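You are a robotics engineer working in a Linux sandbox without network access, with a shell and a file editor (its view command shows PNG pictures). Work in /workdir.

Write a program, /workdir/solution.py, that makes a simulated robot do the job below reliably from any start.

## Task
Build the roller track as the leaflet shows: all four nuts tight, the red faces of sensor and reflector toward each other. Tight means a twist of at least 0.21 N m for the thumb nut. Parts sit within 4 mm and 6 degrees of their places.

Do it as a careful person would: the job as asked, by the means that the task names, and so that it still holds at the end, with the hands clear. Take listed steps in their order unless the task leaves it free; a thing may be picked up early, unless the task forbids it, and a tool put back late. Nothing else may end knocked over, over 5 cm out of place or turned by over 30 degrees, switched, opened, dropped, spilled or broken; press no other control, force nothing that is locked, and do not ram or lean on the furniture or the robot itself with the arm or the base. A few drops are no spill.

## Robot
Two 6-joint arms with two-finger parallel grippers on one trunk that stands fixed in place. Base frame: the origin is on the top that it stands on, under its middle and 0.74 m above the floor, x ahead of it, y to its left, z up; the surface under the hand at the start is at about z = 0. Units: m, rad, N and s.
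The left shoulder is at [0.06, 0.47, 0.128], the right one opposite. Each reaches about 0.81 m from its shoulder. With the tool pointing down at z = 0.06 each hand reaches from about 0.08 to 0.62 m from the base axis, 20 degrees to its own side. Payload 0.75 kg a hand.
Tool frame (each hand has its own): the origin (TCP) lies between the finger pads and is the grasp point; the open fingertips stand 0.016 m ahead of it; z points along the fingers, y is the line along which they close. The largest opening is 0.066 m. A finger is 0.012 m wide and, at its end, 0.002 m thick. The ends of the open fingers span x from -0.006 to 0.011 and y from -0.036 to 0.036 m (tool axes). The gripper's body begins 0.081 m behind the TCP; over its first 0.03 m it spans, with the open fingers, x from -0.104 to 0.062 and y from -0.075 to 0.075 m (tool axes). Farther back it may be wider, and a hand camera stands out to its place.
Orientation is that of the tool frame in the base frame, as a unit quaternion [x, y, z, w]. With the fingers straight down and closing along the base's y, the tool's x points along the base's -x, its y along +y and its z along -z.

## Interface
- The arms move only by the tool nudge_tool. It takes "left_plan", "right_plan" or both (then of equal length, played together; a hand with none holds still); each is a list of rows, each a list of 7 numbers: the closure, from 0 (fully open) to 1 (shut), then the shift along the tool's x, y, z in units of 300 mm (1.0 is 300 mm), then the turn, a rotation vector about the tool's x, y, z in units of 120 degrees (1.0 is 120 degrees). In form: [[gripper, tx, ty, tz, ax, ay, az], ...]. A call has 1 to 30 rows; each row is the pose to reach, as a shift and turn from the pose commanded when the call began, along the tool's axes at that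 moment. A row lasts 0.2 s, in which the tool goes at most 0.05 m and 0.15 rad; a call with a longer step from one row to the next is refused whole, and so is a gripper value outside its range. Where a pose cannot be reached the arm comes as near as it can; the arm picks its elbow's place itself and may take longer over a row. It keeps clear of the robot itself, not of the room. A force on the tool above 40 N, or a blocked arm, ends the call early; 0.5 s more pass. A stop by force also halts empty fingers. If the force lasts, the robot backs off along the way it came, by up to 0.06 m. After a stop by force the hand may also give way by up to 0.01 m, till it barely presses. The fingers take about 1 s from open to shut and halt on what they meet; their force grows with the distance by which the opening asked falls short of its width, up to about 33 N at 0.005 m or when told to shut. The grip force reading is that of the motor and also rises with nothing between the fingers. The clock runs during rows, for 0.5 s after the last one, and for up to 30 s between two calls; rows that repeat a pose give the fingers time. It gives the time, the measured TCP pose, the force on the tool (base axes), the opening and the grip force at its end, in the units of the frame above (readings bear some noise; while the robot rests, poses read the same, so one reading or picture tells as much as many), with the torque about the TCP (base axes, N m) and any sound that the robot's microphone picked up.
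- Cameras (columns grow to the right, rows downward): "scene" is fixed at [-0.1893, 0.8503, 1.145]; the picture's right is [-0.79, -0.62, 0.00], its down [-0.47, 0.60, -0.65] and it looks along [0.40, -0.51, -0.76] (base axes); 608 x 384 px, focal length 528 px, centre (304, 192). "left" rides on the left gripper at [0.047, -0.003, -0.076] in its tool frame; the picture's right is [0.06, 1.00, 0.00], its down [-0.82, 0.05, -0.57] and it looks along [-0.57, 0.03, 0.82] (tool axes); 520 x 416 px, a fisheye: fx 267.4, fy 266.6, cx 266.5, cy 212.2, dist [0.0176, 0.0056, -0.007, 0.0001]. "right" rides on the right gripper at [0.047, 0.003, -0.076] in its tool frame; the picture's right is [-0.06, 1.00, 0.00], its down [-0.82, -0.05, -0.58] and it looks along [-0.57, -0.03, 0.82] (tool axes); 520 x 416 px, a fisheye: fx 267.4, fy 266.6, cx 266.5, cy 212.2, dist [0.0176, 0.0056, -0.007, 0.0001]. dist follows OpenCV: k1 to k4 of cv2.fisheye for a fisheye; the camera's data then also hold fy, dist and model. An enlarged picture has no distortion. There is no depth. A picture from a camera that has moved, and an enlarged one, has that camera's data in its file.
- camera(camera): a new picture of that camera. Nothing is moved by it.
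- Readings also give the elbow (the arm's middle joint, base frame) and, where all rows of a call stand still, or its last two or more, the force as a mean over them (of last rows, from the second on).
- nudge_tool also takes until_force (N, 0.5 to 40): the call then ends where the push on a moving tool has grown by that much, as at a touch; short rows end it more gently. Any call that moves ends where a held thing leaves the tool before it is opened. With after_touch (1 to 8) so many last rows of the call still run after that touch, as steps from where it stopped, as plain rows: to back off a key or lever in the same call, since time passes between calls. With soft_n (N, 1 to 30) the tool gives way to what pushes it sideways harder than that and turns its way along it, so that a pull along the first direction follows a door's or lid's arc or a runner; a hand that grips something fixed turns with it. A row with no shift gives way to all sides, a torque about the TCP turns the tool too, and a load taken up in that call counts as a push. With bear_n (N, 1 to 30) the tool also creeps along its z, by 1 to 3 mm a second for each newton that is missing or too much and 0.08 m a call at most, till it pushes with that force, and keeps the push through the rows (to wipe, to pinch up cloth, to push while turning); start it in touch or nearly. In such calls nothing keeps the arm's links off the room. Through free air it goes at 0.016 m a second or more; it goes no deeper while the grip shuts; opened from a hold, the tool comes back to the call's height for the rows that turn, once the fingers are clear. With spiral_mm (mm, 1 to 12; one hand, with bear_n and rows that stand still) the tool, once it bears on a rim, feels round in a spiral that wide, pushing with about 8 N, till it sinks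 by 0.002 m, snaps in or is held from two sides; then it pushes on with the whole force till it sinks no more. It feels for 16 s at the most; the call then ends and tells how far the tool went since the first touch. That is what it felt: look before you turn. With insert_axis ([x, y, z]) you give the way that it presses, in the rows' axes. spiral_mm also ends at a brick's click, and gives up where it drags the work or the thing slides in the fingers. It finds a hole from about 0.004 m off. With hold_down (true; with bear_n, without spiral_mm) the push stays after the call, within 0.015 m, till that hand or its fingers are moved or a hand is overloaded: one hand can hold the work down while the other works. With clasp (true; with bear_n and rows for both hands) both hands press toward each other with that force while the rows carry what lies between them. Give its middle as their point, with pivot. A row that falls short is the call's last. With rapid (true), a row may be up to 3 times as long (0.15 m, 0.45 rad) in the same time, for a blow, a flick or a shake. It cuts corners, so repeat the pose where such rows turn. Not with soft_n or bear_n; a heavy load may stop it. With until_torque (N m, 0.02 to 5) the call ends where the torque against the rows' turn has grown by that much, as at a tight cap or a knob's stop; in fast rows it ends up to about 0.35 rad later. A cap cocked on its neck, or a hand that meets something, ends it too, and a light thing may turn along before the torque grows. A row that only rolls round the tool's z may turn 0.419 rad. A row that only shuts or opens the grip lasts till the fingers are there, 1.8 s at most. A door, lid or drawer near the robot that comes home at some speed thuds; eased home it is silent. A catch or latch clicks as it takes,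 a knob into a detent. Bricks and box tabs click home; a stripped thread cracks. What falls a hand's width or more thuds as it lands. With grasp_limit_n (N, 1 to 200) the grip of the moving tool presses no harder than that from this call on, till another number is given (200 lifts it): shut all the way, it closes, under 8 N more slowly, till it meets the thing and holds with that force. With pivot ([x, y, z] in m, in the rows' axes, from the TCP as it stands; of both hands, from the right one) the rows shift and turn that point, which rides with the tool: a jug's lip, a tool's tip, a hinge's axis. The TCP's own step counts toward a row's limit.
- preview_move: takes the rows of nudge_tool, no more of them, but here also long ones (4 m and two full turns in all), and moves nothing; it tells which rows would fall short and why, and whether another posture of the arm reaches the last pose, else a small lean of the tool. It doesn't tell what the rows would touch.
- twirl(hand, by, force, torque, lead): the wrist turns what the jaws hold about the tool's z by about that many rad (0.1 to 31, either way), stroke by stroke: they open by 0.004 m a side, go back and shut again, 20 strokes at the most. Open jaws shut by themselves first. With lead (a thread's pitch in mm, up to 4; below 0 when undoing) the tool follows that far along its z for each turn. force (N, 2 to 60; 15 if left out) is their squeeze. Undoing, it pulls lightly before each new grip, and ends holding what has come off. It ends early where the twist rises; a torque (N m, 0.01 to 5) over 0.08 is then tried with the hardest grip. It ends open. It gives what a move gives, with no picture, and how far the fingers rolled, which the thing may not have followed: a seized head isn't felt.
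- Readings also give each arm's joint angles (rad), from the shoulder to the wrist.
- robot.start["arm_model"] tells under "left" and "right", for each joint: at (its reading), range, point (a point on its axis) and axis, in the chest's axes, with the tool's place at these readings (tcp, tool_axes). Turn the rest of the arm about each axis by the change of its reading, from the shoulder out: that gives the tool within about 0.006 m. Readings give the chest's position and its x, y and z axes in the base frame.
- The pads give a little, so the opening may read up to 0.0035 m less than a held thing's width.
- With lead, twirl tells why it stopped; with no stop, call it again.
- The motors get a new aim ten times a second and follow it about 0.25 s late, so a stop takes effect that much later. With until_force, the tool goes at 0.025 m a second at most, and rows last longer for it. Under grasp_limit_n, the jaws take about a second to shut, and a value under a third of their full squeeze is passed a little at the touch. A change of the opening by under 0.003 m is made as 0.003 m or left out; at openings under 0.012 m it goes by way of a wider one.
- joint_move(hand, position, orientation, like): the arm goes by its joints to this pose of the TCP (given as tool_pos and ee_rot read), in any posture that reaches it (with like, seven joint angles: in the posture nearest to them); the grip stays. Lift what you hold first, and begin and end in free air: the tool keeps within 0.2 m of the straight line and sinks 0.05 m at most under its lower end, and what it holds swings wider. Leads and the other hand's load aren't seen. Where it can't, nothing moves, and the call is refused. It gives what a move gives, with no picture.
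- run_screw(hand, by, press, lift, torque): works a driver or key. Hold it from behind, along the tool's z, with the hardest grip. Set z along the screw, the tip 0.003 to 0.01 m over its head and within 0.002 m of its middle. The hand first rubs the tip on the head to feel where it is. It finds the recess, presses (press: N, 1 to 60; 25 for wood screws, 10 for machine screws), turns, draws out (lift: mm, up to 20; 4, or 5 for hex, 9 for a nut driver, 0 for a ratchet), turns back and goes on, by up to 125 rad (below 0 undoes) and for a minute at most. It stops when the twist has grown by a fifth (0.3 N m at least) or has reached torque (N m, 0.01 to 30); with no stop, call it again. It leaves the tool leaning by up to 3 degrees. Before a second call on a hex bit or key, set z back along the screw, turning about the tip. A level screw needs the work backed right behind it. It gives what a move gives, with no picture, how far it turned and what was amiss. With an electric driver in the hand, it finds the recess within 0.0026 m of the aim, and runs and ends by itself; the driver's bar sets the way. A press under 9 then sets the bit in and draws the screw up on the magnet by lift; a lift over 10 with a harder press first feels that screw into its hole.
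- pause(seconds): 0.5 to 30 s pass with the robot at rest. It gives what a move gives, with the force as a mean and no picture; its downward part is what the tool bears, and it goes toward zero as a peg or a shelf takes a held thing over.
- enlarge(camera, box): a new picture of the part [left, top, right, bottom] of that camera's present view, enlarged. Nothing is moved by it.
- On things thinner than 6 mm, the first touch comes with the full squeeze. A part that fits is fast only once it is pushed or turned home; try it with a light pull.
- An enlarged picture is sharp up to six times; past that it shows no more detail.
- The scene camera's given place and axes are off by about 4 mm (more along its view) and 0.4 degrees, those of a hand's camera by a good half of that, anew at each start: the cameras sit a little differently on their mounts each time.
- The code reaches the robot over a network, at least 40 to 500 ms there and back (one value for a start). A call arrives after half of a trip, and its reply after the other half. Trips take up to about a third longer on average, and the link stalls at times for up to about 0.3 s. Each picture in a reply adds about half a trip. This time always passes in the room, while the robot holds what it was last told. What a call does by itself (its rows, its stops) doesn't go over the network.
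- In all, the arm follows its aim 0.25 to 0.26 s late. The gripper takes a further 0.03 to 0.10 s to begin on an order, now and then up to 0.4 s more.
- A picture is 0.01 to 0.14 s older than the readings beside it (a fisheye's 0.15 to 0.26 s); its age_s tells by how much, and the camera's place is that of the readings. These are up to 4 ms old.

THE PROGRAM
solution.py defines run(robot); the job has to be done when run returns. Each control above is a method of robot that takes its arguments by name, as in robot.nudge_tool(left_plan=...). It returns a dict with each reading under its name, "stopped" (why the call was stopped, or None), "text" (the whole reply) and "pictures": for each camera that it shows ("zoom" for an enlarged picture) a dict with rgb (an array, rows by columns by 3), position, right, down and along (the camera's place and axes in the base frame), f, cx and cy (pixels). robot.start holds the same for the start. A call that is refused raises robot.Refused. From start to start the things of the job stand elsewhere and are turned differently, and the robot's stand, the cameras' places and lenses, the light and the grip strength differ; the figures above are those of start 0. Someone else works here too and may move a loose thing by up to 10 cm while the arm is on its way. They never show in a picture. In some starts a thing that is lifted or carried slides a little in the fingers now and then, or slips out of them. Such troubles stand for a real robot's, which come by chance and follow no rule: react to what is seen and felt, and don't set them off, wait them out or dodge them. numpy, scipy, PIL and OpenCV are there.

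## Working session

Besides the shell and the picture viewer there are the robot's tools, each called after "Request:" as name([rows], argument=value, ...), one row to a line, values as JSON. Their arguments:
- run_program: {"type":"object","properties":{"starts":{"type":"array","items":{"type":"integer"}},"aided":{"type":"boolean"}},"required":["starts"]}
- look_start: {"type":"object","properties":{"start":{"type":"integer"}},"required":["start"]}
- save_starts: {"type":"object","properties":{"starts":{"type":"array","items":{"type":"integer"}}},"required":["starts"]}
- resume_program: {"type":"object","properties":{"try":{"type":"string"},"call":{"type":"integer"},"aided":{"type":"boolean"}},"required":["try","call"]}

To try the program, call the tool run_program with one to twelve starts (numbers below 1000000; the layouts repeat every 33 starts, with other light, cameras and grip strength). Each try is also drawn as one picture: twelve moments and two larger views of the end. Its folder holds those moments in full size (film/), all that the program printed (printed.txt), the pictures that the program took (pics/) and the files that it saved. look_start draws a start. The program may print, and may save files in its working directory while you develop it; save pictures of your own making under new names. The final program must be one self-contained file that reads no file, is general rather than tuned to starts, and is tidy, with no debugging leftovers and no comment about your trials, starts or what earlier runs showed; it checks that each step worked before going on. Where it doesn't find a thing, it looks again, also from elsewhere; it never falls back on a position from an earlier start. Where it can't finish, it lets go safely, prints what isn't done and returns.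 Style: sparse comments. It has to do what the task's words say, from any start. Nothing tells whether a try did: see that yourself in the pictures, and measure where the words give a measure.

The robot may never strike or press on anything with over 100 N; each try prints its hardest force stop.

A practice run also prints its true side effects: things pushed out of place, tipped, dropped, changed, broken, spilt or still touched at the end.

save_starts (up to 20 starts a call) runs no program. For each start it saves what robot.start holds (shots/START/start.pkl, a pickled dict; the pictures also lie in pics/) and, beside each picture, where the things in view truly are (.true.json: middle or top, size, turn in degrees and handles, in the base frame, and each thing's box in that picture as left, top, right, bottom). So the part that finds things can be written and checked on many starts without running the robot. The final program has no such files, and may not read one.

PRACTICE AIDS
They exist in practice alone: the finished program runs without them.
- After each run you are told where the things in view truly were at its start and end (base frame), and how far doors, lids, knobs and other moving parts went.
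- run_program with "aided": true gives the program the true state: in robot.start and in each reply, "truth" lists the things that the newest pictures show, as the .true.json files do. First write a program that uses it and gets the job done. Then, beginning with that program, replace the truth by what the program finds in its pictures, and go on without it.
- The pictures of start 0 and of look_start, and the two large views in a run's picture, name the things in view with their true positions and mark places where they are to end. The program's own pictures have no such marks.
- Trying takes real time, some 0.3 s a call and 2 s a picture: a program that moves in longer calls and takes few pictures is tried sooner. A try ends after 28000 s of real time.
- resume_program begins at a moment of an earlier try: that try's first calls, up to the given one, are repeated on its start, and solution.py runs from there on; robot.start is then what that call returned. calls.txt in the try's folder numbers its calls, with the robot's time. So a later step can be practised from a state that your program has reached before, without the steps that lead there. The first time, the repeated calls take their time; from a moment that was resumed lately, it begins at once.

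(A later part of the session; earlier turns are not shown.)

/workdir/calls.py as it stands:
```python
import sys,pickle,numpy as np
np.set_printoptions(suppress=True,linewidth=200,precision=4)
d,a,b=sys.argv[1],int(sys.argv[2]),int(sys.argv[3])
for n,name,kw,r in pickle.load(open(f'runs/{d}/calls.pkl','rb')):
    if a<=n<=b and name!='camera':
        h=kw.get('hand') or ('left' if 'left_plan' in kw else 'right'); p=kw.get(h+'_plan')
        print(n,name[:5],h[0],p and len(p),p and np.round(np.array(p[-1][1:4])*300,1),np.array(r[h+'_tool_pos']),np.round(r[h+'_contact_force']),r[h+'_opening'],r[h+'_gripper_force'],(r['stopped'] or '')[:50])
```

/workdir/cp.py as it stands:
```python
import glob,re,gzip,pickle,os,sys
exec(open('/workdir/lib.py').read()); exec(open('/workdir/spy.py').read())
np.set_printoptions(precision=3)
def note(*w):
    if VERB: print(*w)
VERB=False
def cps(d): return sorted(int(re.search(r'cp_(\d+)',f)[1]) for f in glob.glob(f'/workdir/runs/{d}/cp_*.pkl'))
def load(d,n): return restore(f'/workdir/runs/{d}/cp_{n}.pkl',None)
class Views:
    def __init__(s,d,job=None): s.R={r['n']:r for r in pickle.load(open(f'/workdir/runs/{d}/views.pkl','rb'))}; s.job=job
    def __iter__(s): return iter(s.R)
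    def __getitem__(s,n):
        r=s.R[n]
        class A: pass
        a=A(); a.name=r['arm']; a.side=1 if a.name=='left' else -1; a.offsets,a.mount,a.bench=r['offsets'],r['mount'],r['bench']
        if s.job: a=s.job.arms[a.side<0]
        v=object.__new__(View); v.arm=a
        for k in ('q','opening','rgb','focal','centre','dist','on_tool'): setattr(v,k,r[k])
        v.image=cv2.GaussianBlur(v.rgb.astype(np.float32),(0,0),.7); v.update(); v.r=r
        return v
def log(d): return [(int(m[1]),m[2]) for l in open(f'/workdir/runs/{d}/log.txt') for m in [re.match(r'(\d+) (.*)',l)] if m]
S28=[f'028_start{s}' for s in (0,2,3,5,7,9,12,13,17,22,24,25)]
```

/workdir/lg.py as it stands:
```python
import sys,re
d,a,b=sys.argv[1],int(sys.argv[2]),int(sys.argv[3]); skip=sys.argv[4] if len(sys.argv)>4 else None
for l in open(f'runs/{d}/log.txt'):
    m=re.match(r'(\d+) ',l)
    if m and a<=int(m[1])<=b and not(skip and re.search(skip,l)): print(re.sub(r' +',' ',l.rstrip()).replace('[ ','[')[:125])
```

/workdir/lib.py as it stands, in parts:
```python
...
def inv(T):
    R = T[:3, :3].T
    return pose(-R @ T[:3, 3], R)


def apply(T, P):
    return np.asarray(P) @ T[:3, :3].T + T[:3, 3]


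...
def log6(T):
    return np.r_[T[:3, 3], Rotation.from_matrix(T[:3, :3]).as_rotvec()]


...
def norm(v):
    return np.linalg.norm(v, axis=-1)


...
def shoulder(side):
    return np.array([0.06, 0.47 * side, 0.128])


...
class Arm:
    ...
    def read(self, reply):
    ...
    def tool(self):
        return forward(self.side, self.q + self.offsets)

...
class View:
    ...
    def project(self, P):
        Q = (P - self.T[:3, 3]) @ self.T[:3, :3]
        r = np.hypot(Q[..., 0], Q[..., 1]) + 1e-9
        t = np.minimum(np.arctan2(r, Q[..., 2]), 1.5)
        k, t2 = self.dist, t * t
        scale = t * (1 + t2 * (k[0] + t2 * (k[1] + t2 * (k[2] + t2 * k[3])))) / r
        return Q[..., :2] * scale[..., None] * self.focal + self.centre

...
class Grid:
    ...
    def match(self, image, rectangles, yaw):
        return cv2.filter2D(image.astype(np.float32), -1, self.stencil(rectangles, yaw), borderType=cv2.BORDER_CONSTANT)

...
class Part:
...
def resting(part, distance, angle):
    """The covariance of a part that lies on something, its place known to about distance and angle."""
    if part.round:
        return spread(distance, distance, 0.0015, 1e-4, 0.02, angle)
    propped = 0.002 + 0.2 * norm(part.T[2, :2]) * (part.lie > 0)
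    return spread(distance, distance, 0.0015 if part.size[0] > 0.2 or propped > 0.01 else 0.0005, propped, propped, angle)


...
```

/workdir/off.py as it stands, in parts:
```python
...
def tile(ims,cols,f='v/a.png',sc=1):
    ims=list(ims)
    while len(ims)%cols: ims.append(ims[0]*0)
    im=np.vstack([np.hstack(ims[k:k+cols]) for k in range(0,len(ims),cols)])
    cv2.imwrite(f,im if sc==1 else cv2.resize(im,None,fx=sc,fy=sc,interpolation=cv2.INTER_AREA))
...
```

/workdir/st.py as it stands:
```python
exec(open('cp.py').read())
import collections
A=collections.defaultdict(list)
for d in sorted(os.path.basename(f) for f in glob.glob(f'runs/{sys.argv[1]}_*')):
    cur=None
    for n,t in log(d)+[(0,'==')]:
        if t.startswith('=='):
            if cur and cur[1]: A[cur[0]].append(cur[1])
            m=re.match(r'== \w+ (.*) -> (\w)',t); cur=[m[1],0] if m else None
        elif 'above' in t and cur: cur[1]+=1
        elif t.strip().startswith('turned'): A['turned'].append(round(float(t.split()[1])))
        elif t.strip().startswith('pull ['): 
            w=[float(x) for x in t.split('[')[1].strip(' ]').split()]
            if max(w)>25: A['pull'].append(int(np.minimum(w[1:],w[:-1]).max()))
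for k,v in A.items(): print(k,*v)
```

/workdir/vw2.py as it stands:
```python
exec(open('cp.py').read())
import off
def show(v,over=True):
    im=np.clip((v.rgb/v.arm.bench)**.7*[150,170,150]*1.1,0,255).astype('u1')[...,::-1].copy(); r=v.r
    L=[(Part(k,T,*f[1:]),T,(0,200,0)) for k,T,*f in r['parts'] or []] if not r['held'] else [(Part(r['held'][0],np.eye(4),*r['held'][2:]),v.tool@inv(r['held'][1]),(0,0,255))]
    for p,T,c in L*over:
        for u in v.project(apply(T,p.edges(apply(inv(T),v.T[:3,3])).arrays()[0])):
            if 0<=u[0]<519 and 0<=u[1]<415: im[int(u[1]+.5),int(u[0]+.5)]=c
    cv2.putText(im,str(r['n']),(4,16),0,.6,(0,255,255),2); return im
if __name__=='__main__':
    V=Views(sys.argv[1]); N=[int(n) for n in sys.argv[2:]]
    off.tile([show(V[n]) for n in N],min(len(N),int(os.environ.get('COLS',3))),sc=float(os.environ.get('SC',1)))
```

```bash
cd /workdir && python lg.py 032_start17 725 810 | head -70; python calls.py 032_start17 772 790 | cut -c1-170
```

```text
726 == right nut -> [0.177 -0.003] 2.5 tilt 0
728 refine nut 58 0.77 0.77 [-0.4 0.1 0.1 0. 0.1 -49. ]
730 refine nut 56 0.34 0.34 [0.1 0.6 0.1 0.1 -0. 25.8]
730 FAILED the nut is not where it should be
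738 candidates nut 0:0.86(0.484,-0.253)
742 candidates nut 0:0.76(0.485,-0.253)
742 found nut 0 [0.485 -0.253 0.009] 0.76
742 == right nut -> [0.177 -0.003] 2.5 tilt 0
744 refine nut 58 0.81 0.81 [-0.3 1.2 0.1 0.1 0.1 -10.4]
746 refine nut 58 0.36 0.36 [0.1 0.1 0.1 0.1 -0. 33.6]
749 grip [-1.6 0.8 -1.5 -1. -3. -2.5] [-1. 0.8 -0.1 -1.5 -4.4 -2.2] 0.0307
752 in hand nut 44 0.73 SLID [-1. 0.4 6.1 0.4 -37.1 -19.1]
754 in hand nut 44 0.73 [-0.1 -0.1 -0.1 0.5 -0.7 -0.6]
756 in hand nut 44 0.47 [-0.4 -0.1 -0.1 0.7 -1.6 -0.9]
760 == left nut -> nut 3 0.0 tilt 0
763 refine nut 58 0.75 0.75 [1.2 0.3 0.1 0.1 -0.1 26.9]
765 refine nut 56 0.45 0.45 [-0.5 0. 0.1 0. 0.1 -12.2]
768 grip [1. -1. -2. 5.1 -1.2 2.4] [0.8 -0.7 -1.3 3.6 -0.9 -3.8] 0.0307
771 in hand nut 46 0.66 [-0.2 0.3 0.8 0.8 4.4 -1. ]
774 in hand nut 43 0.38 SLID [2.7 -0.2 32.5 4.4 130. -3.7]
774 plate 82 0.87 [-0.2 0.4 0.3]
777 ! nudge_tool stopped in row 4 (left hand): the force on the tool passed its limit at 42 N (the readings are from after th
777 above [10. 5.2 17.1 10. 4.7 15.7]
779 in hand nut 46 0.34 SLID [3.2 0.1 12.3 -2.7 -50.8 14. ]
779 plate 68 0.98 [0. 0.7 -0.1]
779 level 0.005 [12.7 5.4 35.6 12.9 4.7 32.4] [-2.7 5.1 31.4]
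780 ! nudge_tool stopped in row 2 (left hand): the force on the tool passed its limit at 52 N (the readings are from after th
780 FAILED the left arm was stopped: stopped in row 2 (left hand): the force on the tool passed its limit at 52 N (the readin
782 in hand nut 52 0.45 SLID [15.7 0.6 11.7 -10.3 458.8 11.5]
783 ! nudge_tool stopped in row 7 (left hand): the force on the tool passed its limit at 40 N (the readings are from after th
783 FAILED the left arm was stopped: stopped in row 7 (left hand): the force on the tool passed its limit at 40 N (the readin
788 in hand nut 51 0.49 SLID [5. 0.9 -14.8 -11.6 129.1 17.9]
789 ! nudge_tool stopped in row 6 (left hand): the force on the tool passed its limit at 40 N (the readings are from after th
789 FAILED the left arm was stopped: stopped in row 6 (left hand): the force on the tool passed its limit at 40 N (the readin
795 in hand nut 50 0.45 SLID [3.8 0.5 -14. -1.2 120.8 8.2]
797 in hand nut 50 0.28 [-0.1 0.1 0.5 -1.1 -1.3 -0.1]
801 == left nut -> nut 3 0.0 tilt 0
803 refine nut 55 0.87 0.87 [-5.2 -1.7 0.1 -0. 0.5 844.2]
803 FAILED the nut can't be gripped as planned
803 == left nut -> nut 3 0.0 tilt 0
806 refine nut 57 0.89 0.89 [0.3 -0.2 0.1 -0.1 -0.1 116. ]
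808 refine nut 56 0.47 0.47 [0.1 -0.3 0.2 0. -0. -42.6]
772 nudge l 13 [-79.6 222.3  13.9] [0.2653 0.2263 0.1306] [ 6. -8. -0.] 0.0298 32.4 
773 nudge l 3 [-2.1  2.7 16.1] [0.2689 0.2271 0.1197] [ 1. -1.  4.] 0.0298 32.7 
775 nudge l 7 [ 1.1 -0.3 39.2] [0.2737 0.2267 0.0966] [-4.  8. 31.] 0.0298 33.1 
776 nudge l 8 [ 6.8 -4.3 19.3] [0.2765 0.2212 0.0847] [ 2.  2. 36.] 0.0298 33.6 
777 nudge l 7 [ 6.9 -3.4  7.1] [0.2764 0.2207 0.0847] [ 0. -1.  2.] 0.0298 33.3 stopped in row 4 (left hand): the force on the too
778 nudge l 9 [ 8.4 -3.8 15.7] [0.2768 0.2205 0.0843] [-3.  5. 31.] 0.0298 33.1 
780 nudge l 5 [ 9.8 -0.2 18. ] [0.2776 0.219  0.0849] [ 4. -5.  1.] 0.0298 33.3 stopped in row 2 (left hand): the force on the too
781 nudge l 14 [-142.3 -190.6   16.4] [0.1765 0.0074 0.0833] [-3. 14. -2.] 0.0298 32.8 
783 nudge l 9 [  9.4  -6.2 111.4] [0.1755 0.0013 0.0203] [-0.  2. -0.] 0.0298 32.6 stopped in row 7 (left hand): the force on the too
784 nudge l 4 [-12.8  -1.4 -25.4] [0.175  0.0028 0.0379] [ 0.  0. -7.] 0.0298 33.0 
785 nudge l 4 [ -6.2   1.7 -16.6] [0.1727 0.0038 0.0552] [ 0. -1. -8.] 0.0298 33.1 
786 nudge l 4 [ -5.8   1.9 -16.5] [0.1705 0.0059 0.0727] [ 0. -1. -7.] 0.0298 32.8 
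787 nudge l 4 [ 2.5  2.9 19.6] [0.1798 0.0053 0.0702] [1. 0. 3.] 0.0298 33.8 
789 nudge l 6 [44.5 -7.5 65.8] [ 0.1778 -0.0023  0.0219] [-0. -2. -1.] 0.0298 33.0 stopped in row 6 (left hand): the force on the too
790 nudge l 4 [-18.2  -1.3 -21.6] [ 0.1767 -0.0006  0.0395] [ 0. -3. -8.] 0.0298 33.1 
```

```bash
cd /workdir && SC=.75 python vw2.py 032_start17 730 752 771 774 779 782; python lg.py 032_start8 735 790 'in hand|plate' | cut -c1-110; python lg.py 032_start17 860 886 | cut -c1-110
```

```text
735 refine nut 55 0.77 0.77 [-0.6 -0.5 0.2 -0.1 0.1 22.6]
739 stroke 2.79 0.09 0.0307 [6.7 -8. -3. ] [0.7 1. -0.6]
743 stroke 2.79 0.05 0.0301 [5.3 -5.2 -2.5] [0.1 1.3 -0.6]
747 stroke 2.79 0.05 0.0304 [5. -7.9 -0.1] [-0.1 1.5 0.1]
751 stroke 2.79 0.1 0.0307 [4.6 -6.8 -3.5] [1.2 0.5 -0.3]
755 stroke 2.81 0.02 0.0301 [2.8 -6.5 0.1] [-0.4 1.8 0.6]
759 stroke 2.79 0.08 0.0304 [0.1 -1. -6. ] [0.7 1. 0.1]
763 stroke 2.79 0.08 0.0307 [5.9 -8.7 1.5] [0.4 1.1 -0.3]
767 stroke 2.79 0.09 0.0301 [2.8 -4.6 -2.6] [0.6 1. 0.5]
771 stroke 2.8 0.04 0.0304 [5.4 -7.8 1. ] [0.1 1.4 -0.5]
775 stroke 2.79 0.13 0.0307 [4.7 -5.4 -3.4] [0.3 1.1 -0.7]
779 stroke 2.8 0.06 0.0301 [3.8 -7. 0. ] [0.4 1.2 -0.1]
783 ! nudge_tool stopped in row 17 (left hand): the torque grew by the amount asked; the commanded pose is now
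783 stroke 1.57 0.16 0.0299 [1.2 0.2 -0.6] [-1.2 -0.4 0.3]
861 stroke 2.8 0.01 0.0298 [1.2 -1. -6.8] [-0.1 0.1 0.3]
865 stroke 2.79 0.11 0.0301 [3.3 -6.2 -0.1] [-1.5 0.8 -0.3]
869 stroke 2.79 0.07 0.0304 [6.9 -8.9 -0.6] [-0.4 0.1 -0.1]
873 stroke 2.79 0.02 0.0298 [2.1 -5.6 1.1] [-1.5 0.7 0.2]
877 stroke 2.78 0.08 0.0301 [5.3 -8.9 -4.1] [-0.8 0.5 -1. ]
881 ! nudge_tool stopped in row 14 (left hand): the torque grew by the amount asked; the commanded pose is now
881 stroke 1.24 0.16 0.0307 [-0.6 0.6 -0.7] [-0.3 -0. 0.4]
```

View /workdir/v/a.png

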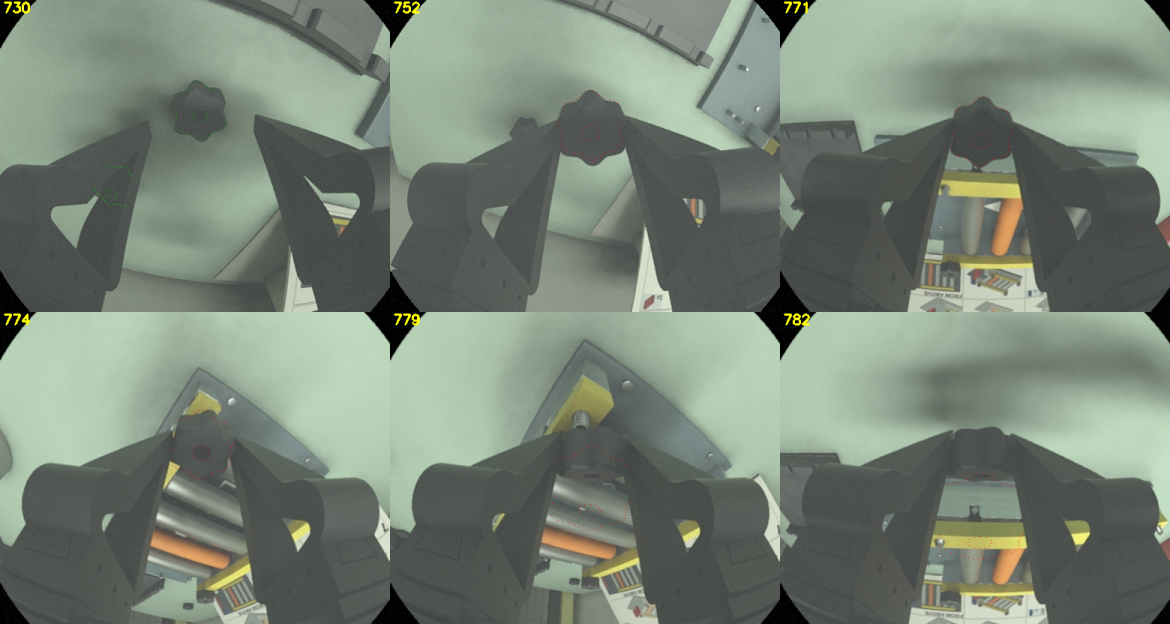

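```bash
cd /workdir && cat > t83.py <<'E'
import pickle,sys,numpy as np
from scipy.spatial.transform import Rotation as R
d,a,b=sys.argv[1],int(sys.argv[2]),int(sys.argv[3])
import gzip
try: C=pickle.load(open(f'runs/{d}/calls.pkl','rb'))
except: C=pickle.load(gzip.open(f'runs/{d}/calls.pkl','rb'))
np.set_printoptions(suppress=True,linewidth=200)
for n,name,kw,r in C:
    if a<=n<=b and name=='nudge_tool':
        s='left' if 'left_plan' in kw else 'right'
        M=R.from_quat(r[s+'_ee_rot']).as_matrix(); p=np.array(r[s+'_tool_pos'])+M@[.004,0,.016]
        print(n,len(kw[s+'_plan']),np.round(p*1e3,1),'yaw %.2f'%np.arctan2(M[1,0],M[0,0]),'F',r[s+'_contact_force'],'M',r[s+'_moment'],r[s+'_opening'],r[s+'_gripper_force'],'S'*bool(r['stopped']))
E
python t83.py 032_start8 778 797; echo; python t83.py 032_start8 893 903;  python lg.py 032_start8 716 735 | cut -c1-110
```

```text
778 2 [257.7 171.2  74.3] yaw 2.20 F [-2.0, 4.1, 0.9] M [-0.21, -0.1, -0.04] 0.0301 20.9 
779 28 [256.9 171.9  73.7] yaw -0.61 F [3.8, -7.0, 0.0] M [0.38, 0.07, 0.04] 0.0301 20.9 
780 2 [257.1 171.8  73.9] yaw -0.61 F [0.5, -1.2, -3.6] M [-0.12, -0.1, 0.02] 0.043 0.0 
781 28 [256.8 170.4  74.1] yaw 2.19 F [-3.5, 4.6, -0.1] M [0.23, 0.16, -0.03] 0.043 0.1 
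782 2 [257.8 170.9  74.1] yaw 2.20 F [-3.2, 4.7, 0.6] M [-0.14, -0.16, 0.01] 0.0306 21.5 
783 28 [255.4 170.5  73.3] yaw 0.62 F [1.2, 0.2, -0.6] M [0.29, 0.32, -0.26] 0.0299 20.8 S
784 2 [254.3 171.5  73.2] yaw 0.65 F [-4.3, 5.9, -1.7] M [-0.27, -0.12, 0.0] 0.0429 0.0 
785 17 [255.6 170.8  71.7] yaw 2.22 F [-4.2, 5.7, 0.1] M [0.08, 0.08, -0.02] 0.0429 0.1 
786 2 [257.4 171.5  71.8] yaw 2.23 F [-3.1, 3.8, 2.0] M [-0.14, -0.15, -0.04] 0.0301 21.4 
787 2 [257.4 171.5  71.8] yaw 2.22 F [-6.1, 8.9, -0.3] M [-0.23, -0.22, 0.26] 0.0301 21.1 
788 2 [257.4 171.4  71.7] yaw 2.18 F [-1.3, -0.2, 2.5] M [0.39, 0.04, 0.25] 0.0301 21.3 
789 2 [257.6 171.3  71.7] yaw 2.14 F [-1.7, 1.0, 2.6] M [0.42, 0.01, 0.26] 0.0301 20.7 
790 2 [257.6 171.3  71.7] yaw 2.11 F [-1.0, 1.4, 2.4] M [0.34, -0.01, 0.29] 0.0301 21.1 
791 2 [257.5 171.3  71.6] yaw 2.08 F [-1.8, 2.4, -0.5] M [0.09, -0.11, 0.33] 0.0301 21.2 
792 2 [257.5 171.2  71.6] yaw 2.03 F [-1.5, 2.5, -0.5] M [0.12, -0.09, 0.35] 0.0301 21.4 
793 2 [257.4 171.1  71.6] yaw 2.00 F [-2.8, 2.6, -0.3] M [0.14, -0.1, 0.41] 0.0301 20.7 
794 2 [257.5 171.1  71.6] yaw 1.96 F [-0.1, -1.4, -0.1] M [0.22, -0.05, 0.4] 0.0301 21.4 
795 2 [257.5 171.6  71.8] yaw 1.91 F [-2.8, 3.3, -1.5] M [-0.23, -0.18, 0.02] 0.043 0.0 
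796 4 [257.6 170.4  73.1] yaw 2.19 F [7.1, -9.5, -0.3] M [0.22, 0.18, -0.01] 0.043 0.0 
797 2 [257.6 170.6  73.2] yaw 2.19 F [5.5, -7.7, -1.3] M [0.15, 0.18, -0.03] 0.043 0.1 

893 2 [261.3 -79.5  76.3] yaw -2.09 F [-3.9, -6.9, 0.6] M [0.18, -0.27, -0.08] 0.0301 21.1 
894 28 [260.9 -80.2  75.9] yaw 1.76 F [0.7, 1.1, 0.6] M [-0.1, -0.09, -0.18] 0.0301 21.2 S
895 2 [260.9 -80.3  76. ] yaw 1.78 F [-3.0, -4.2, -2.6] M [0.29, -0.14, -0.02] 0.043 0.0 
896 25 [260.  -80.4  73.3] yaw -2.06 F [-4.7, -8.8, -1.3] M [0.14, -0.08, -0.03] 0.043 0.1 
897 2 [261.  -80.7  73.3] yaw -2.06 F [-3.8, -7.2, 0.1] M [0.34, -0.15, 0.0] 0.0306 21.3 
898 2 [261.  -80.7  73.3] yaw -2.07 F [-2.2, -5.6, 0.3] M [0.3, 0.04, 0.23] 0.0306 20.5 
899 2 [261.  -80.7  73.3] yaw -2.10 F [-1.3, -4.1, 1.4] M [0.08, 0.17, 0.33] 0.0306 21.4 
900 2 [261.  -80.6  73.3] yaw -2.14 F [-0.5, -3.8, 0.0] M [-0.07, 0.22, 0.37] 0.0306 20.7 
901 2 [261.1 -80.1  73.1] yaw -2.18 F [-5.1, -10.7, 0.1] M [0.31, -0.12, 0.36] 0.0306 20.9 
902 2 [261.  -79.7  73.1] yaw -2.21 F [-1.7, -4.2, 1.6] M [-0.26, 0.16, 0.01] 0.0426 0.0 
903 2 [260.9 -78.5  75. ] yaw -2.09 F [8.7, 15.2, -0.8] M [-0.32, 0.09, 0.05] 0.0426 0.0 
717 pull up [-0.9 1.2 7.4] [0.5 -2.1 -7.3]
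720 in hand nut 46 0.73 SLID [-0.8 -1.7 -0.4 -157. 91.3 -5.1]
720 plate 50 0.99 [0.5 0.7 0.5]
724 above [-0.7 -0.5 2.9 -0.7 -0.5 3. ]
726 in hand nut 45 0.62 [-0.5 -0.7 -0.2 10.7 -3.5 -2.4]
726 plate 53 1.0 [0.9 1.1 0.3]
726 level 0.005 [-0.6 -1.5 1.2 -0.6 -1.4 1.2] [1.7 -2.1 13.7]
728 pull up [-0.4 -0.2 2. ] [3.6 -4.9 -21.6]
733 confirm nut 59 0.77 0.83 False [-0.9 -0.2 0.2 -0. 0.1 4. ]
733 screw left tilt 0 span 2.8
735 refine nut 55 0.77 0.77 [-0.6 -0.5 0.2 -0.1 0.1 22.6]
```

```bash
cd /workdir && cat > t84.py <<'E'
import re,sys,glob
for d in sorted(glob.glob(f'runs/{sys.argv[1]}_start*')):
    o=[]
    for l in open(d+'/log.txt'):
        if '-> nut' in l: name=l.split('-> ')[1][4:5]; pulls=[]; big=0; small=0
        if 'pull up' in l: x=re.findall(r'-?\d+\.?\d*',l.split('up')[1]); pulls.append('%s/%d'%(x[2],float(x[5])))
        if ' stroke ' in l:
            a=float(l.split()[2]); big+=a
        if ' turned ' in l: o.append('%s: %s %.1f'%(name,','.join(pulls),big))
    print(d[-2:],' | '.join(o))
E
python t84.py 032; python lg.py 032_start17 825 852 'plate' | cut -c1-100
```

```text
t0 1: 8.7/-6,12.4/-1,1.5/-25 36.3 | 2: 7.9/-7,7.2/-7,6.2/-7,9.6/-7,2.3/-23 37.2 | 3: 8.2/-7,1.3/-27 36.5 | 4: 0.5/-26 36.0
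t1 1: 11.6/-4,0.4/-26 36.0 | 2: 2.5/-24 36.2 | 3: 8.7/-4,0.4/-25 36.8 | 4: 1.6/-27 35.9
12 1: 4./-19 37.8 | 2: 3.6/-22 38.8 | 3: 3.6/-22 36.3 | 4: 3.6/-21 35.8
13 1: 9.2/-6,1.2/-26 36.4 | 2: 0.9/-29 36.0 | 3: 2.5/-27 35.9 | 4: 0.4/-16 36.0
17 1: 9.5/-6,9.2/-6,0.3/-24 35.9 | 2: 0.5/-25 36.5 | 3: 2.2/-26 32.3 | 4: 1.1/-25 37.8
t2 1: 2.5/-17 36.4 | 2: 3.7/-21 37.5 | 3: 3./-23 36.1 | 4: 1./-21 37.8
24 1: 2.3/-26 36.0 | 2: 10.8/-6,0.3/-26 37.5 | 3: 8.8/-8,1.5/-28 35.9 | 4: 8./-6,0.1/-20 36.3
t3 1: 9.2/-6,5.4/-24 35.9 | 2: 0.5/-23 35.9 | 3: 0.3/-20 37.8 | 4: 7.4/-7,1.5/-24 36.3
t4 1: 1.6/-24 35.9 | 2: 1.3/-20 36.2 | 3: 1.9/-26 35.8 | 4: 2.2/-25 36.0
t5 1: 15.3/-5,0.6/-24 35.5 | 2: 1.6/-26 35.9 | 3: 2.1/-21 36.5 | 4: 1.2/-35 37.5
t8 1: 2.5/-21 36.3 | 2: 2./-18 36.5 | 3: 7.4/-7,2./-21 32.5 | 4: 1.4/-16 36.3
t9 1: 0.1/-27 36.0 | 2: 0.7/-28 36.0 | 3: 1.3/-27 35.9 | 4: 3.1/-30 36.1
826 pull up [0.1 0.8 2.2] [3.5 -4. -26.7]
831 confirm nut 58 0.92 0.96 False [-0.1 -1. 0.3 -0.1 0. 58.9]
831 screw left tilt 0 span 2.8
833 refine nut 55 0.76 0.76 [-0.1 -0.3 0.2 -0.1 -0. 56.1]
837 stroke 2.8 0.0 0.0298 [3. -3.3 -2.6] [0.1 -0.2 0.8]
841 stroke 2.79 0.09 0.0301 [3.9 -6.6 0.4] [-1.2 0.7 -0.4]
845 stroke 2.8 0.03 0.0307 [3.4 -6. -1.2] [-0.5 0.1 -0. ]
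849 stroke 2.79 0.1 0.0298 [0.4 0.1 -5.9] [-1.5 0.8 -0.2]
```

```bash
cd /workdir && ls shots/8/pics | head; python -c "
import json,glob
f=sorted(glob.glob('shots/8/pics/*scene*.true.json'))[0]; j=json.load(open(f)); 
for x in (j if isinstance(j,list) else j.get('things',j))[:30]:
    if 'nut' in str(x) or 'rail' in str(x): print(x)
" | cut -c1-300 | head -4; python lg.py 032_start8 792 805; grep -n STUDS src/c_calib.py | head -2; python - <<'E'
exec(open('/workdir/cp.py').read())
print([c for c in cps('032_start8') if c>700],[c for c in cps('032_start17') if c>800])
for d in ('032_start8','032_start17'):
    L=log(d)
    for i,(n,l) in enumerate(L):
        if l.startswith('confirm') and ('rail' in l or 'strip' in l): print(d,n,L[i-1][1][:80],'|',l[:90])
E
```

```text
000_left.json
000_left.png
000_left.true.json
000_right.json
000_right.png
000_right.true.json
000_scene.json
000_scene.png
000_scene.true.json
{'name': 'slotted rail', 'centre': [0.403, 0.252, 0.02], 'size': [0.28, 0.018, 0.04], 'yaw': 178.0, 'tilt': 0, 'foot_top_z': [0.0, 0.04], 'box': [235, 217, 331, 254]}
{'name': 'slotted rail', 'centre': [0.372, 0.303, 0.02], 'size': [0.28, 0.018, 0.04], 'yaw': 0.0, 'tilt': 0, 'foot_top_z': [0.0, 0.04], 'box': [229, 227, 332, 274]}
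{'name': 'thumb nut', 'centre': [0.538, -0.268, 0.009], 'size': [0.032, 0.032, 0.018], 'yaw': -65.0, 'tilt': 0, 'foot_top_z': [0.0, 0.018], 'box': [340, 178, 349, 186]}
{'name': 'thumb nut', 'centre': [0.634, -0.268, 0.009], 'size': [0.032, 0.032, 0.018], 'yaw': -71.0, 'tilt': 0, 'foot_top_z': [0.0, 0.018]}
794 pull [0. 24. 27. 28. 31. 33. 35. 41. 41.]
794 stroke 0.23 0.41 0.0301 [-0.1 -1.4 -0.1] [0.8 0.6 -1.4]
796 turned 32.56990842012141
799 == right nut -> nut 4 1.8 tilt 16
802 refine nut 60 0.72 0.72 [-0.4 1.1 0.1 0.1 0. -1. ]
804 refine nut 56 0.62 0.62 [-0. 0.2 0.2 -0. 0.1 -5.1]
6:STUDS = [(x, y) for y in (0.088, -0.088) for x in (-0.125, 0.125)]
[733, 799, 831, 906, 925, 951, 971, 976, 1020] [803, 831, 899, 905, 943, 1054, 1072, 1105, 1125, 1155]
032_start8 147   level 0.08 [1.1 0.2 2.4 1.1 0.2 2.4] [ 4.2 -3.9  2.6]  | confirm rail 132 0.96 0.96 False [ 1.3 -0.1 -0.  -0.  -0.2 -3.9]
032_start8 177   level 0.08 [0.2 0.3 1.4 0.2 0.2 0.3] [ 0.8 -0.1  1.2]  | confirm rail 119 0.94 0.94 False [-0.1 -0.5 -0.9 -0.1 -0.2 -2. ]
032_start8 399   level 0.08 [ 1.   0.5  0.3  1.  -0.2  0.4] [-0.7  2.5  5.3]  | confirm strip 121 0.98 0.98 False [ 0.1 -0.1  0.1 -0.   0.2  0.6]
032_start8 429   level 0.08 [ 0.3 -0.2  3.8  0.3  0.   3.3] [ 2.5 -2.7 16.4]  | confirm strip 116 0.96 0.96 False [ 0.6 -1.5  0.9 -0.3 -0.7 -2.1]
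032_start17 161   level 0.08 [ 0.1 -0.6  1.7  0.1 -0.5 -0.1] [1.4 0.  2.4]  | confirm rail 132 0.97 0.97 False [-0.4 -0.5 -0.2 -0.1 -0.2 -0.9]
032_start17 191   level 0.08 [0.6 0.6 1.1 0.6 0.5 0.2] [ 1.6 -1.1 10.6]  | confirm rail 121 0.89 0.89 False [ 0.3  1.  -0.3  0.2 -0.5 -1.4]
032_start17 402   level 0.08 [1.8 0.1 0.6 1.8 0.1 1.1] [ 3.  -2.8  5.8]  | confirm strip 123 0.97 0.97 False [ 0.2 -0.   0.4 -0.  -0.  -2.2]
032_start17 456   level 0.08 [-0.7 -0.4  3.2 -0.7 -0.6  3.6] [-1.5  4.7 14.6]  | confirm strip 119 0.95 0.96 False [-0.8 -0.7  1.2 -0.2  0.7 -3. ]
```

View /workdir/runs/032_start8/film.png

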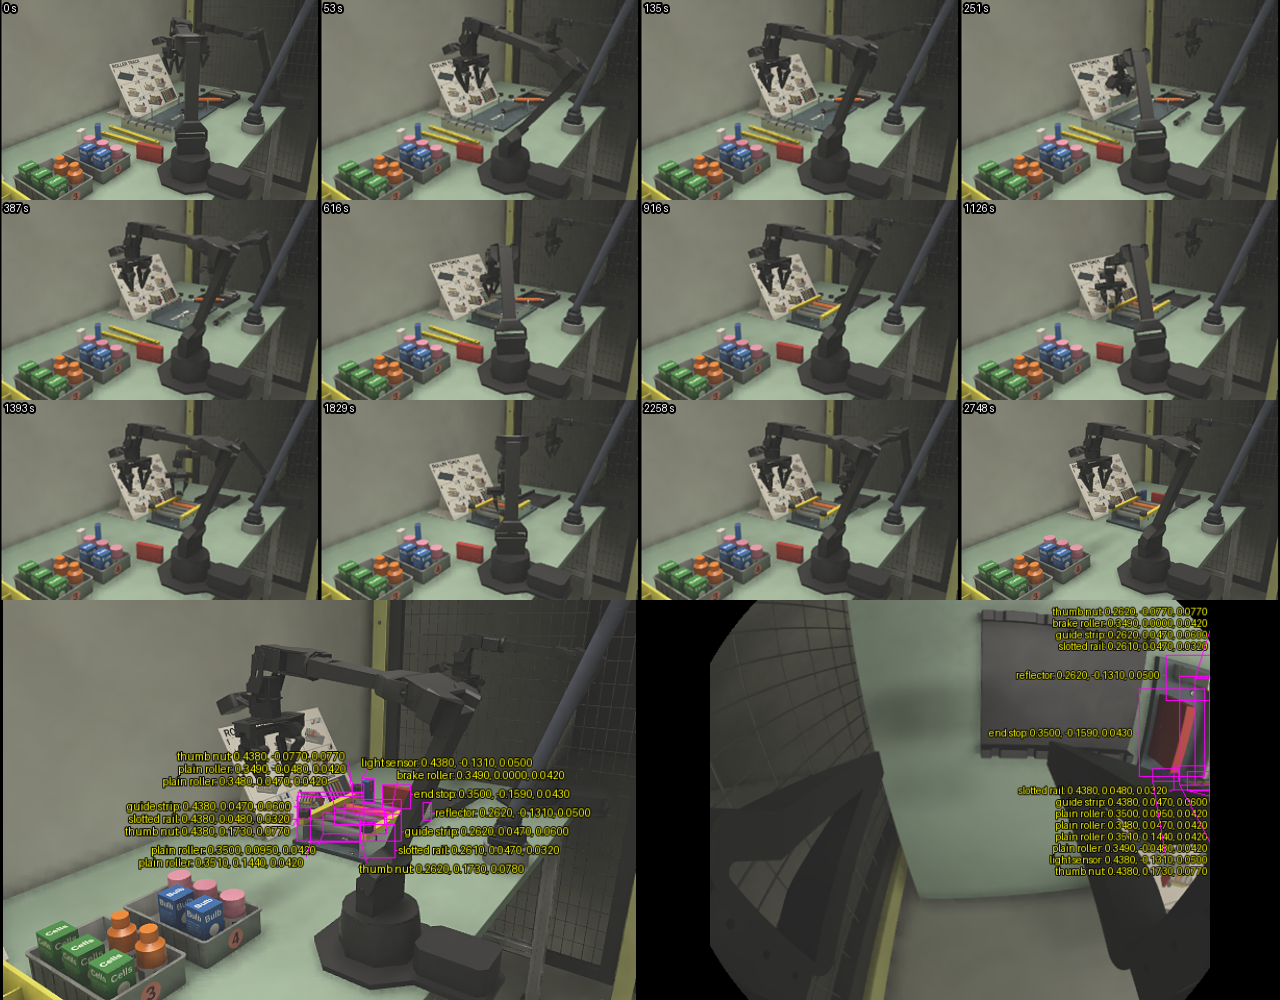

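```bash
cd /workdir && cat > t85.py <<'E'
exec(open('/workdir/cp.py').read())
for d in sorted(glob.glob(f'runs/{sys.argv[1]}_start*')):
    L=log(d[5:]); cur=None
    for n,l in L:
        if l.startswith('=='): cur=l if sys.argv[2] in l.split('->')[-1] else None; o=[]; tries=0
        if cur and 'above' in l: tries+=1; o=[]
        if cur and 'level 0.08' in l: x=[float(v) for v in re.findall(r'-?\d+\.?\d*',l.split('0.08')[1])]; o.append('y%.1f,%.1f z%.1f,%.1f F%d'%(x[1],x[4],x[2],x[5],x[8]))
        if cur and l.startswith('confirm'): x=re.findall(r'-?\d+\.?\d*',l.split('[')[1]); print(d[-2:],cur.split('-> ')[1][:4],tries,' ; '.join(o),'=> z',x[2]); cur=None
E
python t85.py 032 strip; python st.py 032 | tail -12
```

```text
t0 far  2 y0.3,0.7 z1.0,-0.2 F5 => z -0.3
t0 near 1 y-0.3,-0.3 z4.0,2.0 F11 ; y-0.2,-0.2 z4.0,1.8 F11 => z -1.
t1 far  2 y-0.7,-0.4 z0.7,0.2 F1 => z 1.
t1 near 4 y-0.4,-1.2 z5.4,0.3 F9 ; y-1.0,-1.6 z4.7,1.1 F14 => z -0.4
12 far  5 y-0.8,0.3 z1.5,0.2 F1 => z 0.5
12 near 1 y0.2,0.3 z1.1,2.1 F5 => z 0.1
13 far  1 y0.3,0.2 z2.6,0.9 F4 => z 0.6
13 near 4 y-0.3,-0.5 z3.1,2.9 F13 ; y-0.4,-0.5 z2.8,3.0 F18 => z -0.1
17 far  4 y0.1,0.1 z0.6,1.1 F5 => z 0.4
17 near 3 y-0.4,-0.6 z3.2,3.6 F13 ; y-0.4,-0.6 z3.2,3.6 F14 => z 1.2
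t2 far  1 y-0.4,-0.4 z1.4,0.1 F5 => z -0.
t2 near 2 y-0.3,0.2 z0.7,0.8 F3 => z 0.5
24 far  2 y0.6,0.7 z0.9,1.2 F3 => z 0.6
24 near 1 y-0.2,-0.0 z0.8,1.5 F9 => z -0.7
t3 far  2 y-0.4,-0.5 z1.3,0.9 F5 => z 0.7
t3 near 1 y0.9,0.9 z1.8,3.1 F6 ; y0.7,0.7 z1.5,0.4 F6 => z 0.7
t4 far  1 y-0.1,0.5 z1.7,2.5 F4 => z 0.6
t4 near 1 y-0.4,-0.5 z1.7,2.1 F6 => z 0.1
t5 far  1 y-0.5,-0.0 z1.8,2.5 F4 => z 0.5
t5 near 1 y0.1,-0.2 z1.7,0.1 F6 => z 0.3
t8 far  1 y0.5,-0.2 z0.3,0.4 F5 => z 0.1
t8 near 1 y-0.5,-0.0 z3.9,3.7 F11 ; y-0.2,0.0 z3.8,3.3 F16 => z 0.9
t9 far  1 y0.2,0.4 z0.7,1.1 F3 => z -0.7
t9 near 1 y0.6,0.3 z4.3,3.8 F17 ; y0.7,0.8 z4.1,3.6 F22 => z 0.1
rail 2 1 3 2 2 1 2 1 1 1 1 1 2 1 1 3 1 1 1 5 4 1 1 1
roller 1 1 1 1 1 1 1 1 1 1 1 1 1 1 1 1 1 1 1 1 1 1 1 1 1 1 1 1 1 1 1 1 1 1 1 1 1 1 1 1 1 1 1 1 1 1 1 1
brake roller 1 1 1 1 1 1 1 1 1 1 1 1
strip 2 1 2 4 5 1 1 4 4 3 1 2 2 1 2 1 1 1 1 1 1 1 1 1
pull 52 37 44 38 48 39 41 37 38 38 38 36 63 39 36 39 45 44 38 29 39 42 24 32 36 42 42 41 42 37 40 38 41 45 49 46 39 59 40 39 38 36 51 42 38 37 41 13 37 37 42 36 45
turned 37 38 37 36 37 37 37 36 38 39 36 36 37 36 36 36 36 36 32 38 37 38 37 38 37 39 36 37 38 36 38 36 36 37 36 36 36 36 37 38 36 37 33 37 36 37 36 37
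nut 3 5 2 1 2 1 2 1 1 1 1 1 2 1 1 1 3 1 1 1 1 1 1 1 1 1 2 2 2 2 1 1 2 1 1 1 1 2 1 1 1 1 1 2 1 1 1 1 1
end stop 2 2 1 2 2 1 1 2 1 2 1 1
sensor 1 1 2 1 1 1 1 1 1 2 1 1
reflector 1 1 2 1 2 1 1 1 1 1 2 1
```

```bash
cd /workdir && cat > t86.py <<'E'
exec(open('/workdir/cp.py').read())
for d in sorted(glob.glob(f'runs/{sys.argv[1]}_start*')):
    d=d[5:]; L=log(d)
    for i,(n,l) in enumerate(L):
        if l.startswith('FAILED') and ('should be' in l or 'got at' in l):
            prev=L[i-1][1]; f=next(((m,x) for m,x in L[i:] if x.startswith('found')),None)
            c=max(c for c in cps(d) if c<=n); job=load(d,c); p=job.lost
            q=np.array([float(v) for v in re.findall(r'-?\d+\.\d*',f[1].split('[')[1])[:3]]) if f else None
            print(d[-2:],n,' '.join(prev.split('[')[0].split()),'| moved %.0f'%(1e3*norm(q-p.middle)) if f and p else '?','calls',f and f[0]-n,'refound' if p and p.refound else '')
E
timeout 200 python t86.py 032
```

```text
t0 133 refine roller 89 0.31 0.32 | moved 2 calls 15 
t0 184 refine roller 84 0.23 0.27 | moved 3 calls 11 
t0 717 refine nut 56 0.36 0.36 | moved 1 calls 12 
t1 191 refine roller 84 0.35 0.31 | moved 1 calls 13 
t1 318 refine roller 86 0.21 0.23 | moved 2 calls 11 
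12 159 refine roller 89 0.36 0.33 | moved 1 calls 13 
12 641 grip | moved 1 calls 8 
13 213 refine roller 47 0.27 0.39 | moved 4 calls 9 
13 1074 refine reflector 87 0.27 0.27 | moved 1 calls 9 
13 1087 refine reflector 87 0.22 0.22 | moved 1 calls 11 refound
13 1102 refine reflector 87 0.18 0.18 | moved 1 calls 9 refound
13 1115 refine reflector 87 0.22 0.22 | moved 1 calls 12 refound
17 60 refine nut 58 0.29 0.29 | moved 1 calls 12 
17 730 refine nut 56 0.34 0.34 | moved 1 calls 12 
17 905 refine nut 60 0.33 0.33 | moved 2 calls 12 
t2 193 refine roller 80 0.3 0.33 | moved 4 calls 12 
t2 261 refine roller 84 0.2 0.31 | moved 3 calls 13 
24 860 turned 36.47994985054574 | moved 1 calls 9 
24 1042 refine sensor 79 0.39 0.39 | moved 2 calls 10 
t4 162 refine roller 84 0.39 0.32 | moved 2 calls 14 
t4 395 refine nut 59 0.4 0.4 | moved 0 calls 12 
t4 509 refine nut 54 0.0 0.0 | moved 79 calls 12 
t4 683 refine nut 59 0.35 0.35 | moved 1 calls 13 
t4 1022 refine reflector 87 0.36 0.36 | moved 1 calls 15 
t5 247 refine roller 60 0.01 0.0 | moved 24 calls 8 
t8 181 refine roller 89 0.34 0.31 | moved 2 calls 13 
t8 248 refine roller 62 0.38 0.32 | moved 3 calls 10 
t8 683 refine nut 54 0.0 0.0 | moved 99 calls 13 
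t8 976 refine sensor 79 0.39 0.39 | moved 2 calls 12 
t9 352 refine strip 114 0.03 0.03 | moved 89 calls 13 
```

```bash
cd /workdir && cat > t87.py <<'E'
exec(open('vw2.py').read().split("if __name__")[0])
def panel(d,n,half=75,sc=2.6):
    job=load(d,max(c for c in cps(d) if c<n)); V=Views(d,job); v=V[n]; kind=[l for m,l in log(d) if m==n and l.startswith('refine')][0].split()[1]
    cand=[Part(k,T,*f[1:]) for k,T,*f in v.r['parts'] if k==kind]; p=min(cand,key=lambda p:norm(p.middle-v.tool[:3,3])); p.faced=True
    job.cell.parts=[q for q in job.cell.parts if norm(q.middle-p.middle)>.015]
    fit=job.fit(p,[v],resting(p,.0015,.05)); u=v.project(p.middle).astype(int)
    im=np.pad(show(v,False),((200,200),(200,200),(0,0)))[u[1]+200-half:u[1]+200+half,u[0]+200-half:u[0]+200+half]
    im=cv2.resize(im,None,fx=sc,fy=sc,interpolation=cv2.INTER_CUBIC)
    for q,a in zip(v.project(apply(fit.T,fit.points)),fit.agree):
        cv2.circle(im,tuple(((q-u+half+.5)*sc).astype(int).tolist()),1,(0,255,0) if a>.5 else (0,0,255),-1)
    cv2.putText(im,'%s %d %.2f'%(d[-2:],n,fit.score),(4,16),0,.5,(0,255,255),1); return im
if __name__=='__main__':
    off.tile([panel('032_start13',1087),panel('032_start24',1042),panel('032_start4',1022),panel('032_start17',730,50,3.9),panel('032_start4',683,50,3.9),panel('032_start0',184,150,1.3)],3,sc=1)
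E
timeout 100 python t87.py
```

```text
(no output)
```

View /workdir/v/a.png

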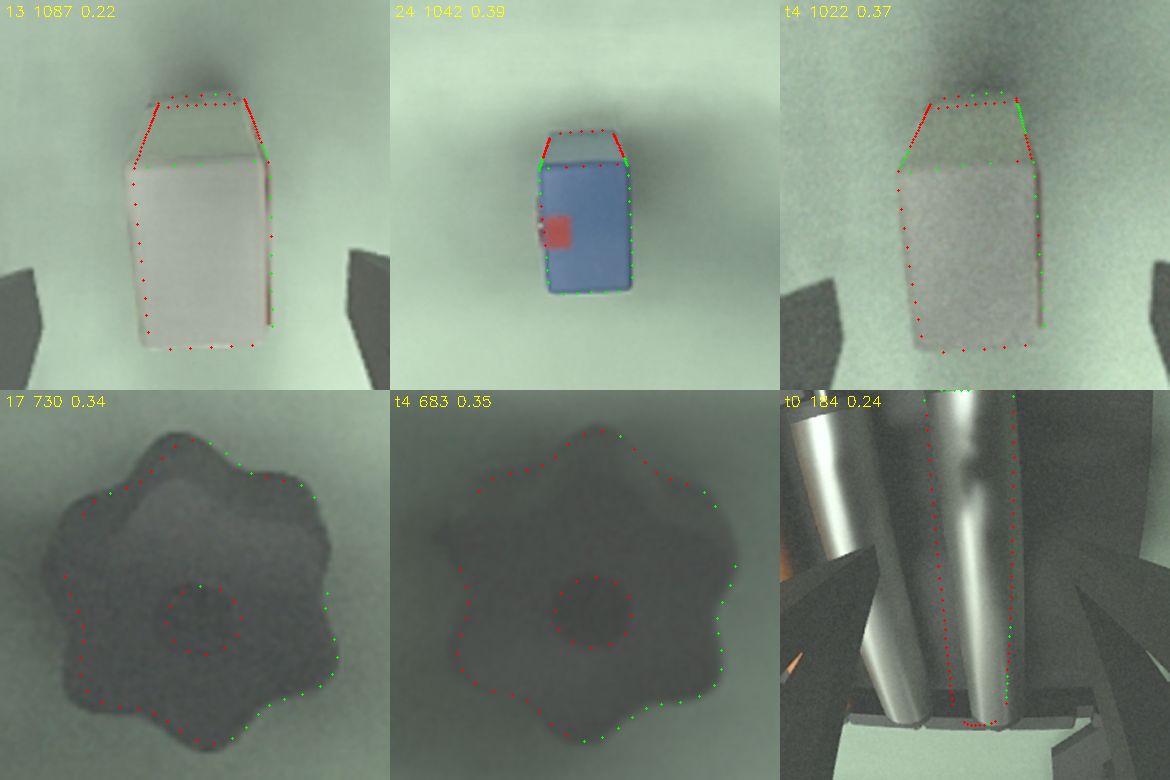

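```bash
cd /workdir && cat > t88.py <<'E'
exec(open('cp.py').read())
import collections
R=collections.defaultdict(list)
for d in sorted(glob.glob('runs/032_start*')):
    d=d[5:]; L=log(d); V=Views(d); job=load(d,cps(d)[0])
    for i,(n,l) in enumerate(L):
        if l.startswith('grip') and L[i+1][1].startswith('in hand') and L[i-1][1].startswith('refine'):
            m=L[i-1][0]; kind=re.match(r'refine (\D*) \d',L[i-1][1])[1]; v=V[m]
            hand=[float(x) for x in re.findall(r'-?\d+\.\d*',L[i+1][1].split('[')[1])]
            cand=[Part(k,T,*f[1:]) for k,T,*f in v.r['parts']]; p=min((c for c in cand if c.kind==kind),key=lambda p:norm(p.middle-v.tool[:3,3])); p.faced=True
            job.cell.parts=[c for c in cand if c is not p]
            o=[]
            for z in (None,.002):
                pr=resting(p,.0015,min(.15,.0015/p.high[0]))
                if z: pr[2,2]=z*z
                f=job.fit(p,[v],pr); o+=[f.score,*(log6(inv(p.T)@f.T)[:3]*1e3)]
            R[kind].append([o[0],o[4],o[7]-o[3],hand[2],o[5]-o[1],hand[0],norm(v.tool[:3,3]-shoulder(v.arm.side))])
for k,a in R.items():
    a=np.array(a); ok=np.abs(a[:,3])<8; a=a[ok]
    print(k,len(a),'score %.2f->%.2f min %.2f->%.2f'%(*a[:,:2].mean(0),*a[:,:2].min(0)),'dz %.1f±%.1f hand z %.1f±%.1f -> %.1f±%.1f'%(a[:,2].mean(),a[:,2].std(),a[:,3].mean(),a[:,3].std(),(a[:,3]-a[:,2]).mean(),(a[:,3]-a[:,2]).std()),'x %.1f±%.1f -> %.1f±%.1f'%(a[:,5].mean(),a[:,5].std(),(a[:,5]-a[:,4]).mean(),(a[:,5]-a[:,4]).std()),'corr reach %.2f'%np.corrcoef(a[:,2],a[:,6])[0,1])
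E
timeout 500 python t88.py
```

```text
nut 68 score 0.64->0.75 min 0.31->0.32 dz 1.8±1.1 hand z 1.8±1.7 -> -0.1±1.5 x -0.0±0.8 -> 0.3±0.7 corr reach -0.08
end stop 24 score 0.98->0.95 min 0.84->0.83 dz 1.2±0.6 hand z 1.0±0.5 -> -0.2±0.7 x -0.2±0.9 -> -0.2±0.9 corr reach 0.31
sensor 24 score 0.74->0.77 min 0.61->0.64 dz 1.0±0.7 hand z 1.0±0.9 -> -0.0±0.9 x 0.2±0.8 -> 0.2±0.6 corr reach 0.12
reflector 20 score 0.69->0.71 min 0.27->0.26 dz 0.9±1.0 hand z 1.3±1.8 -> 0.4±1.9 x -0.0±1.0 -> -0.0±1.0 corr reach -0.11
```

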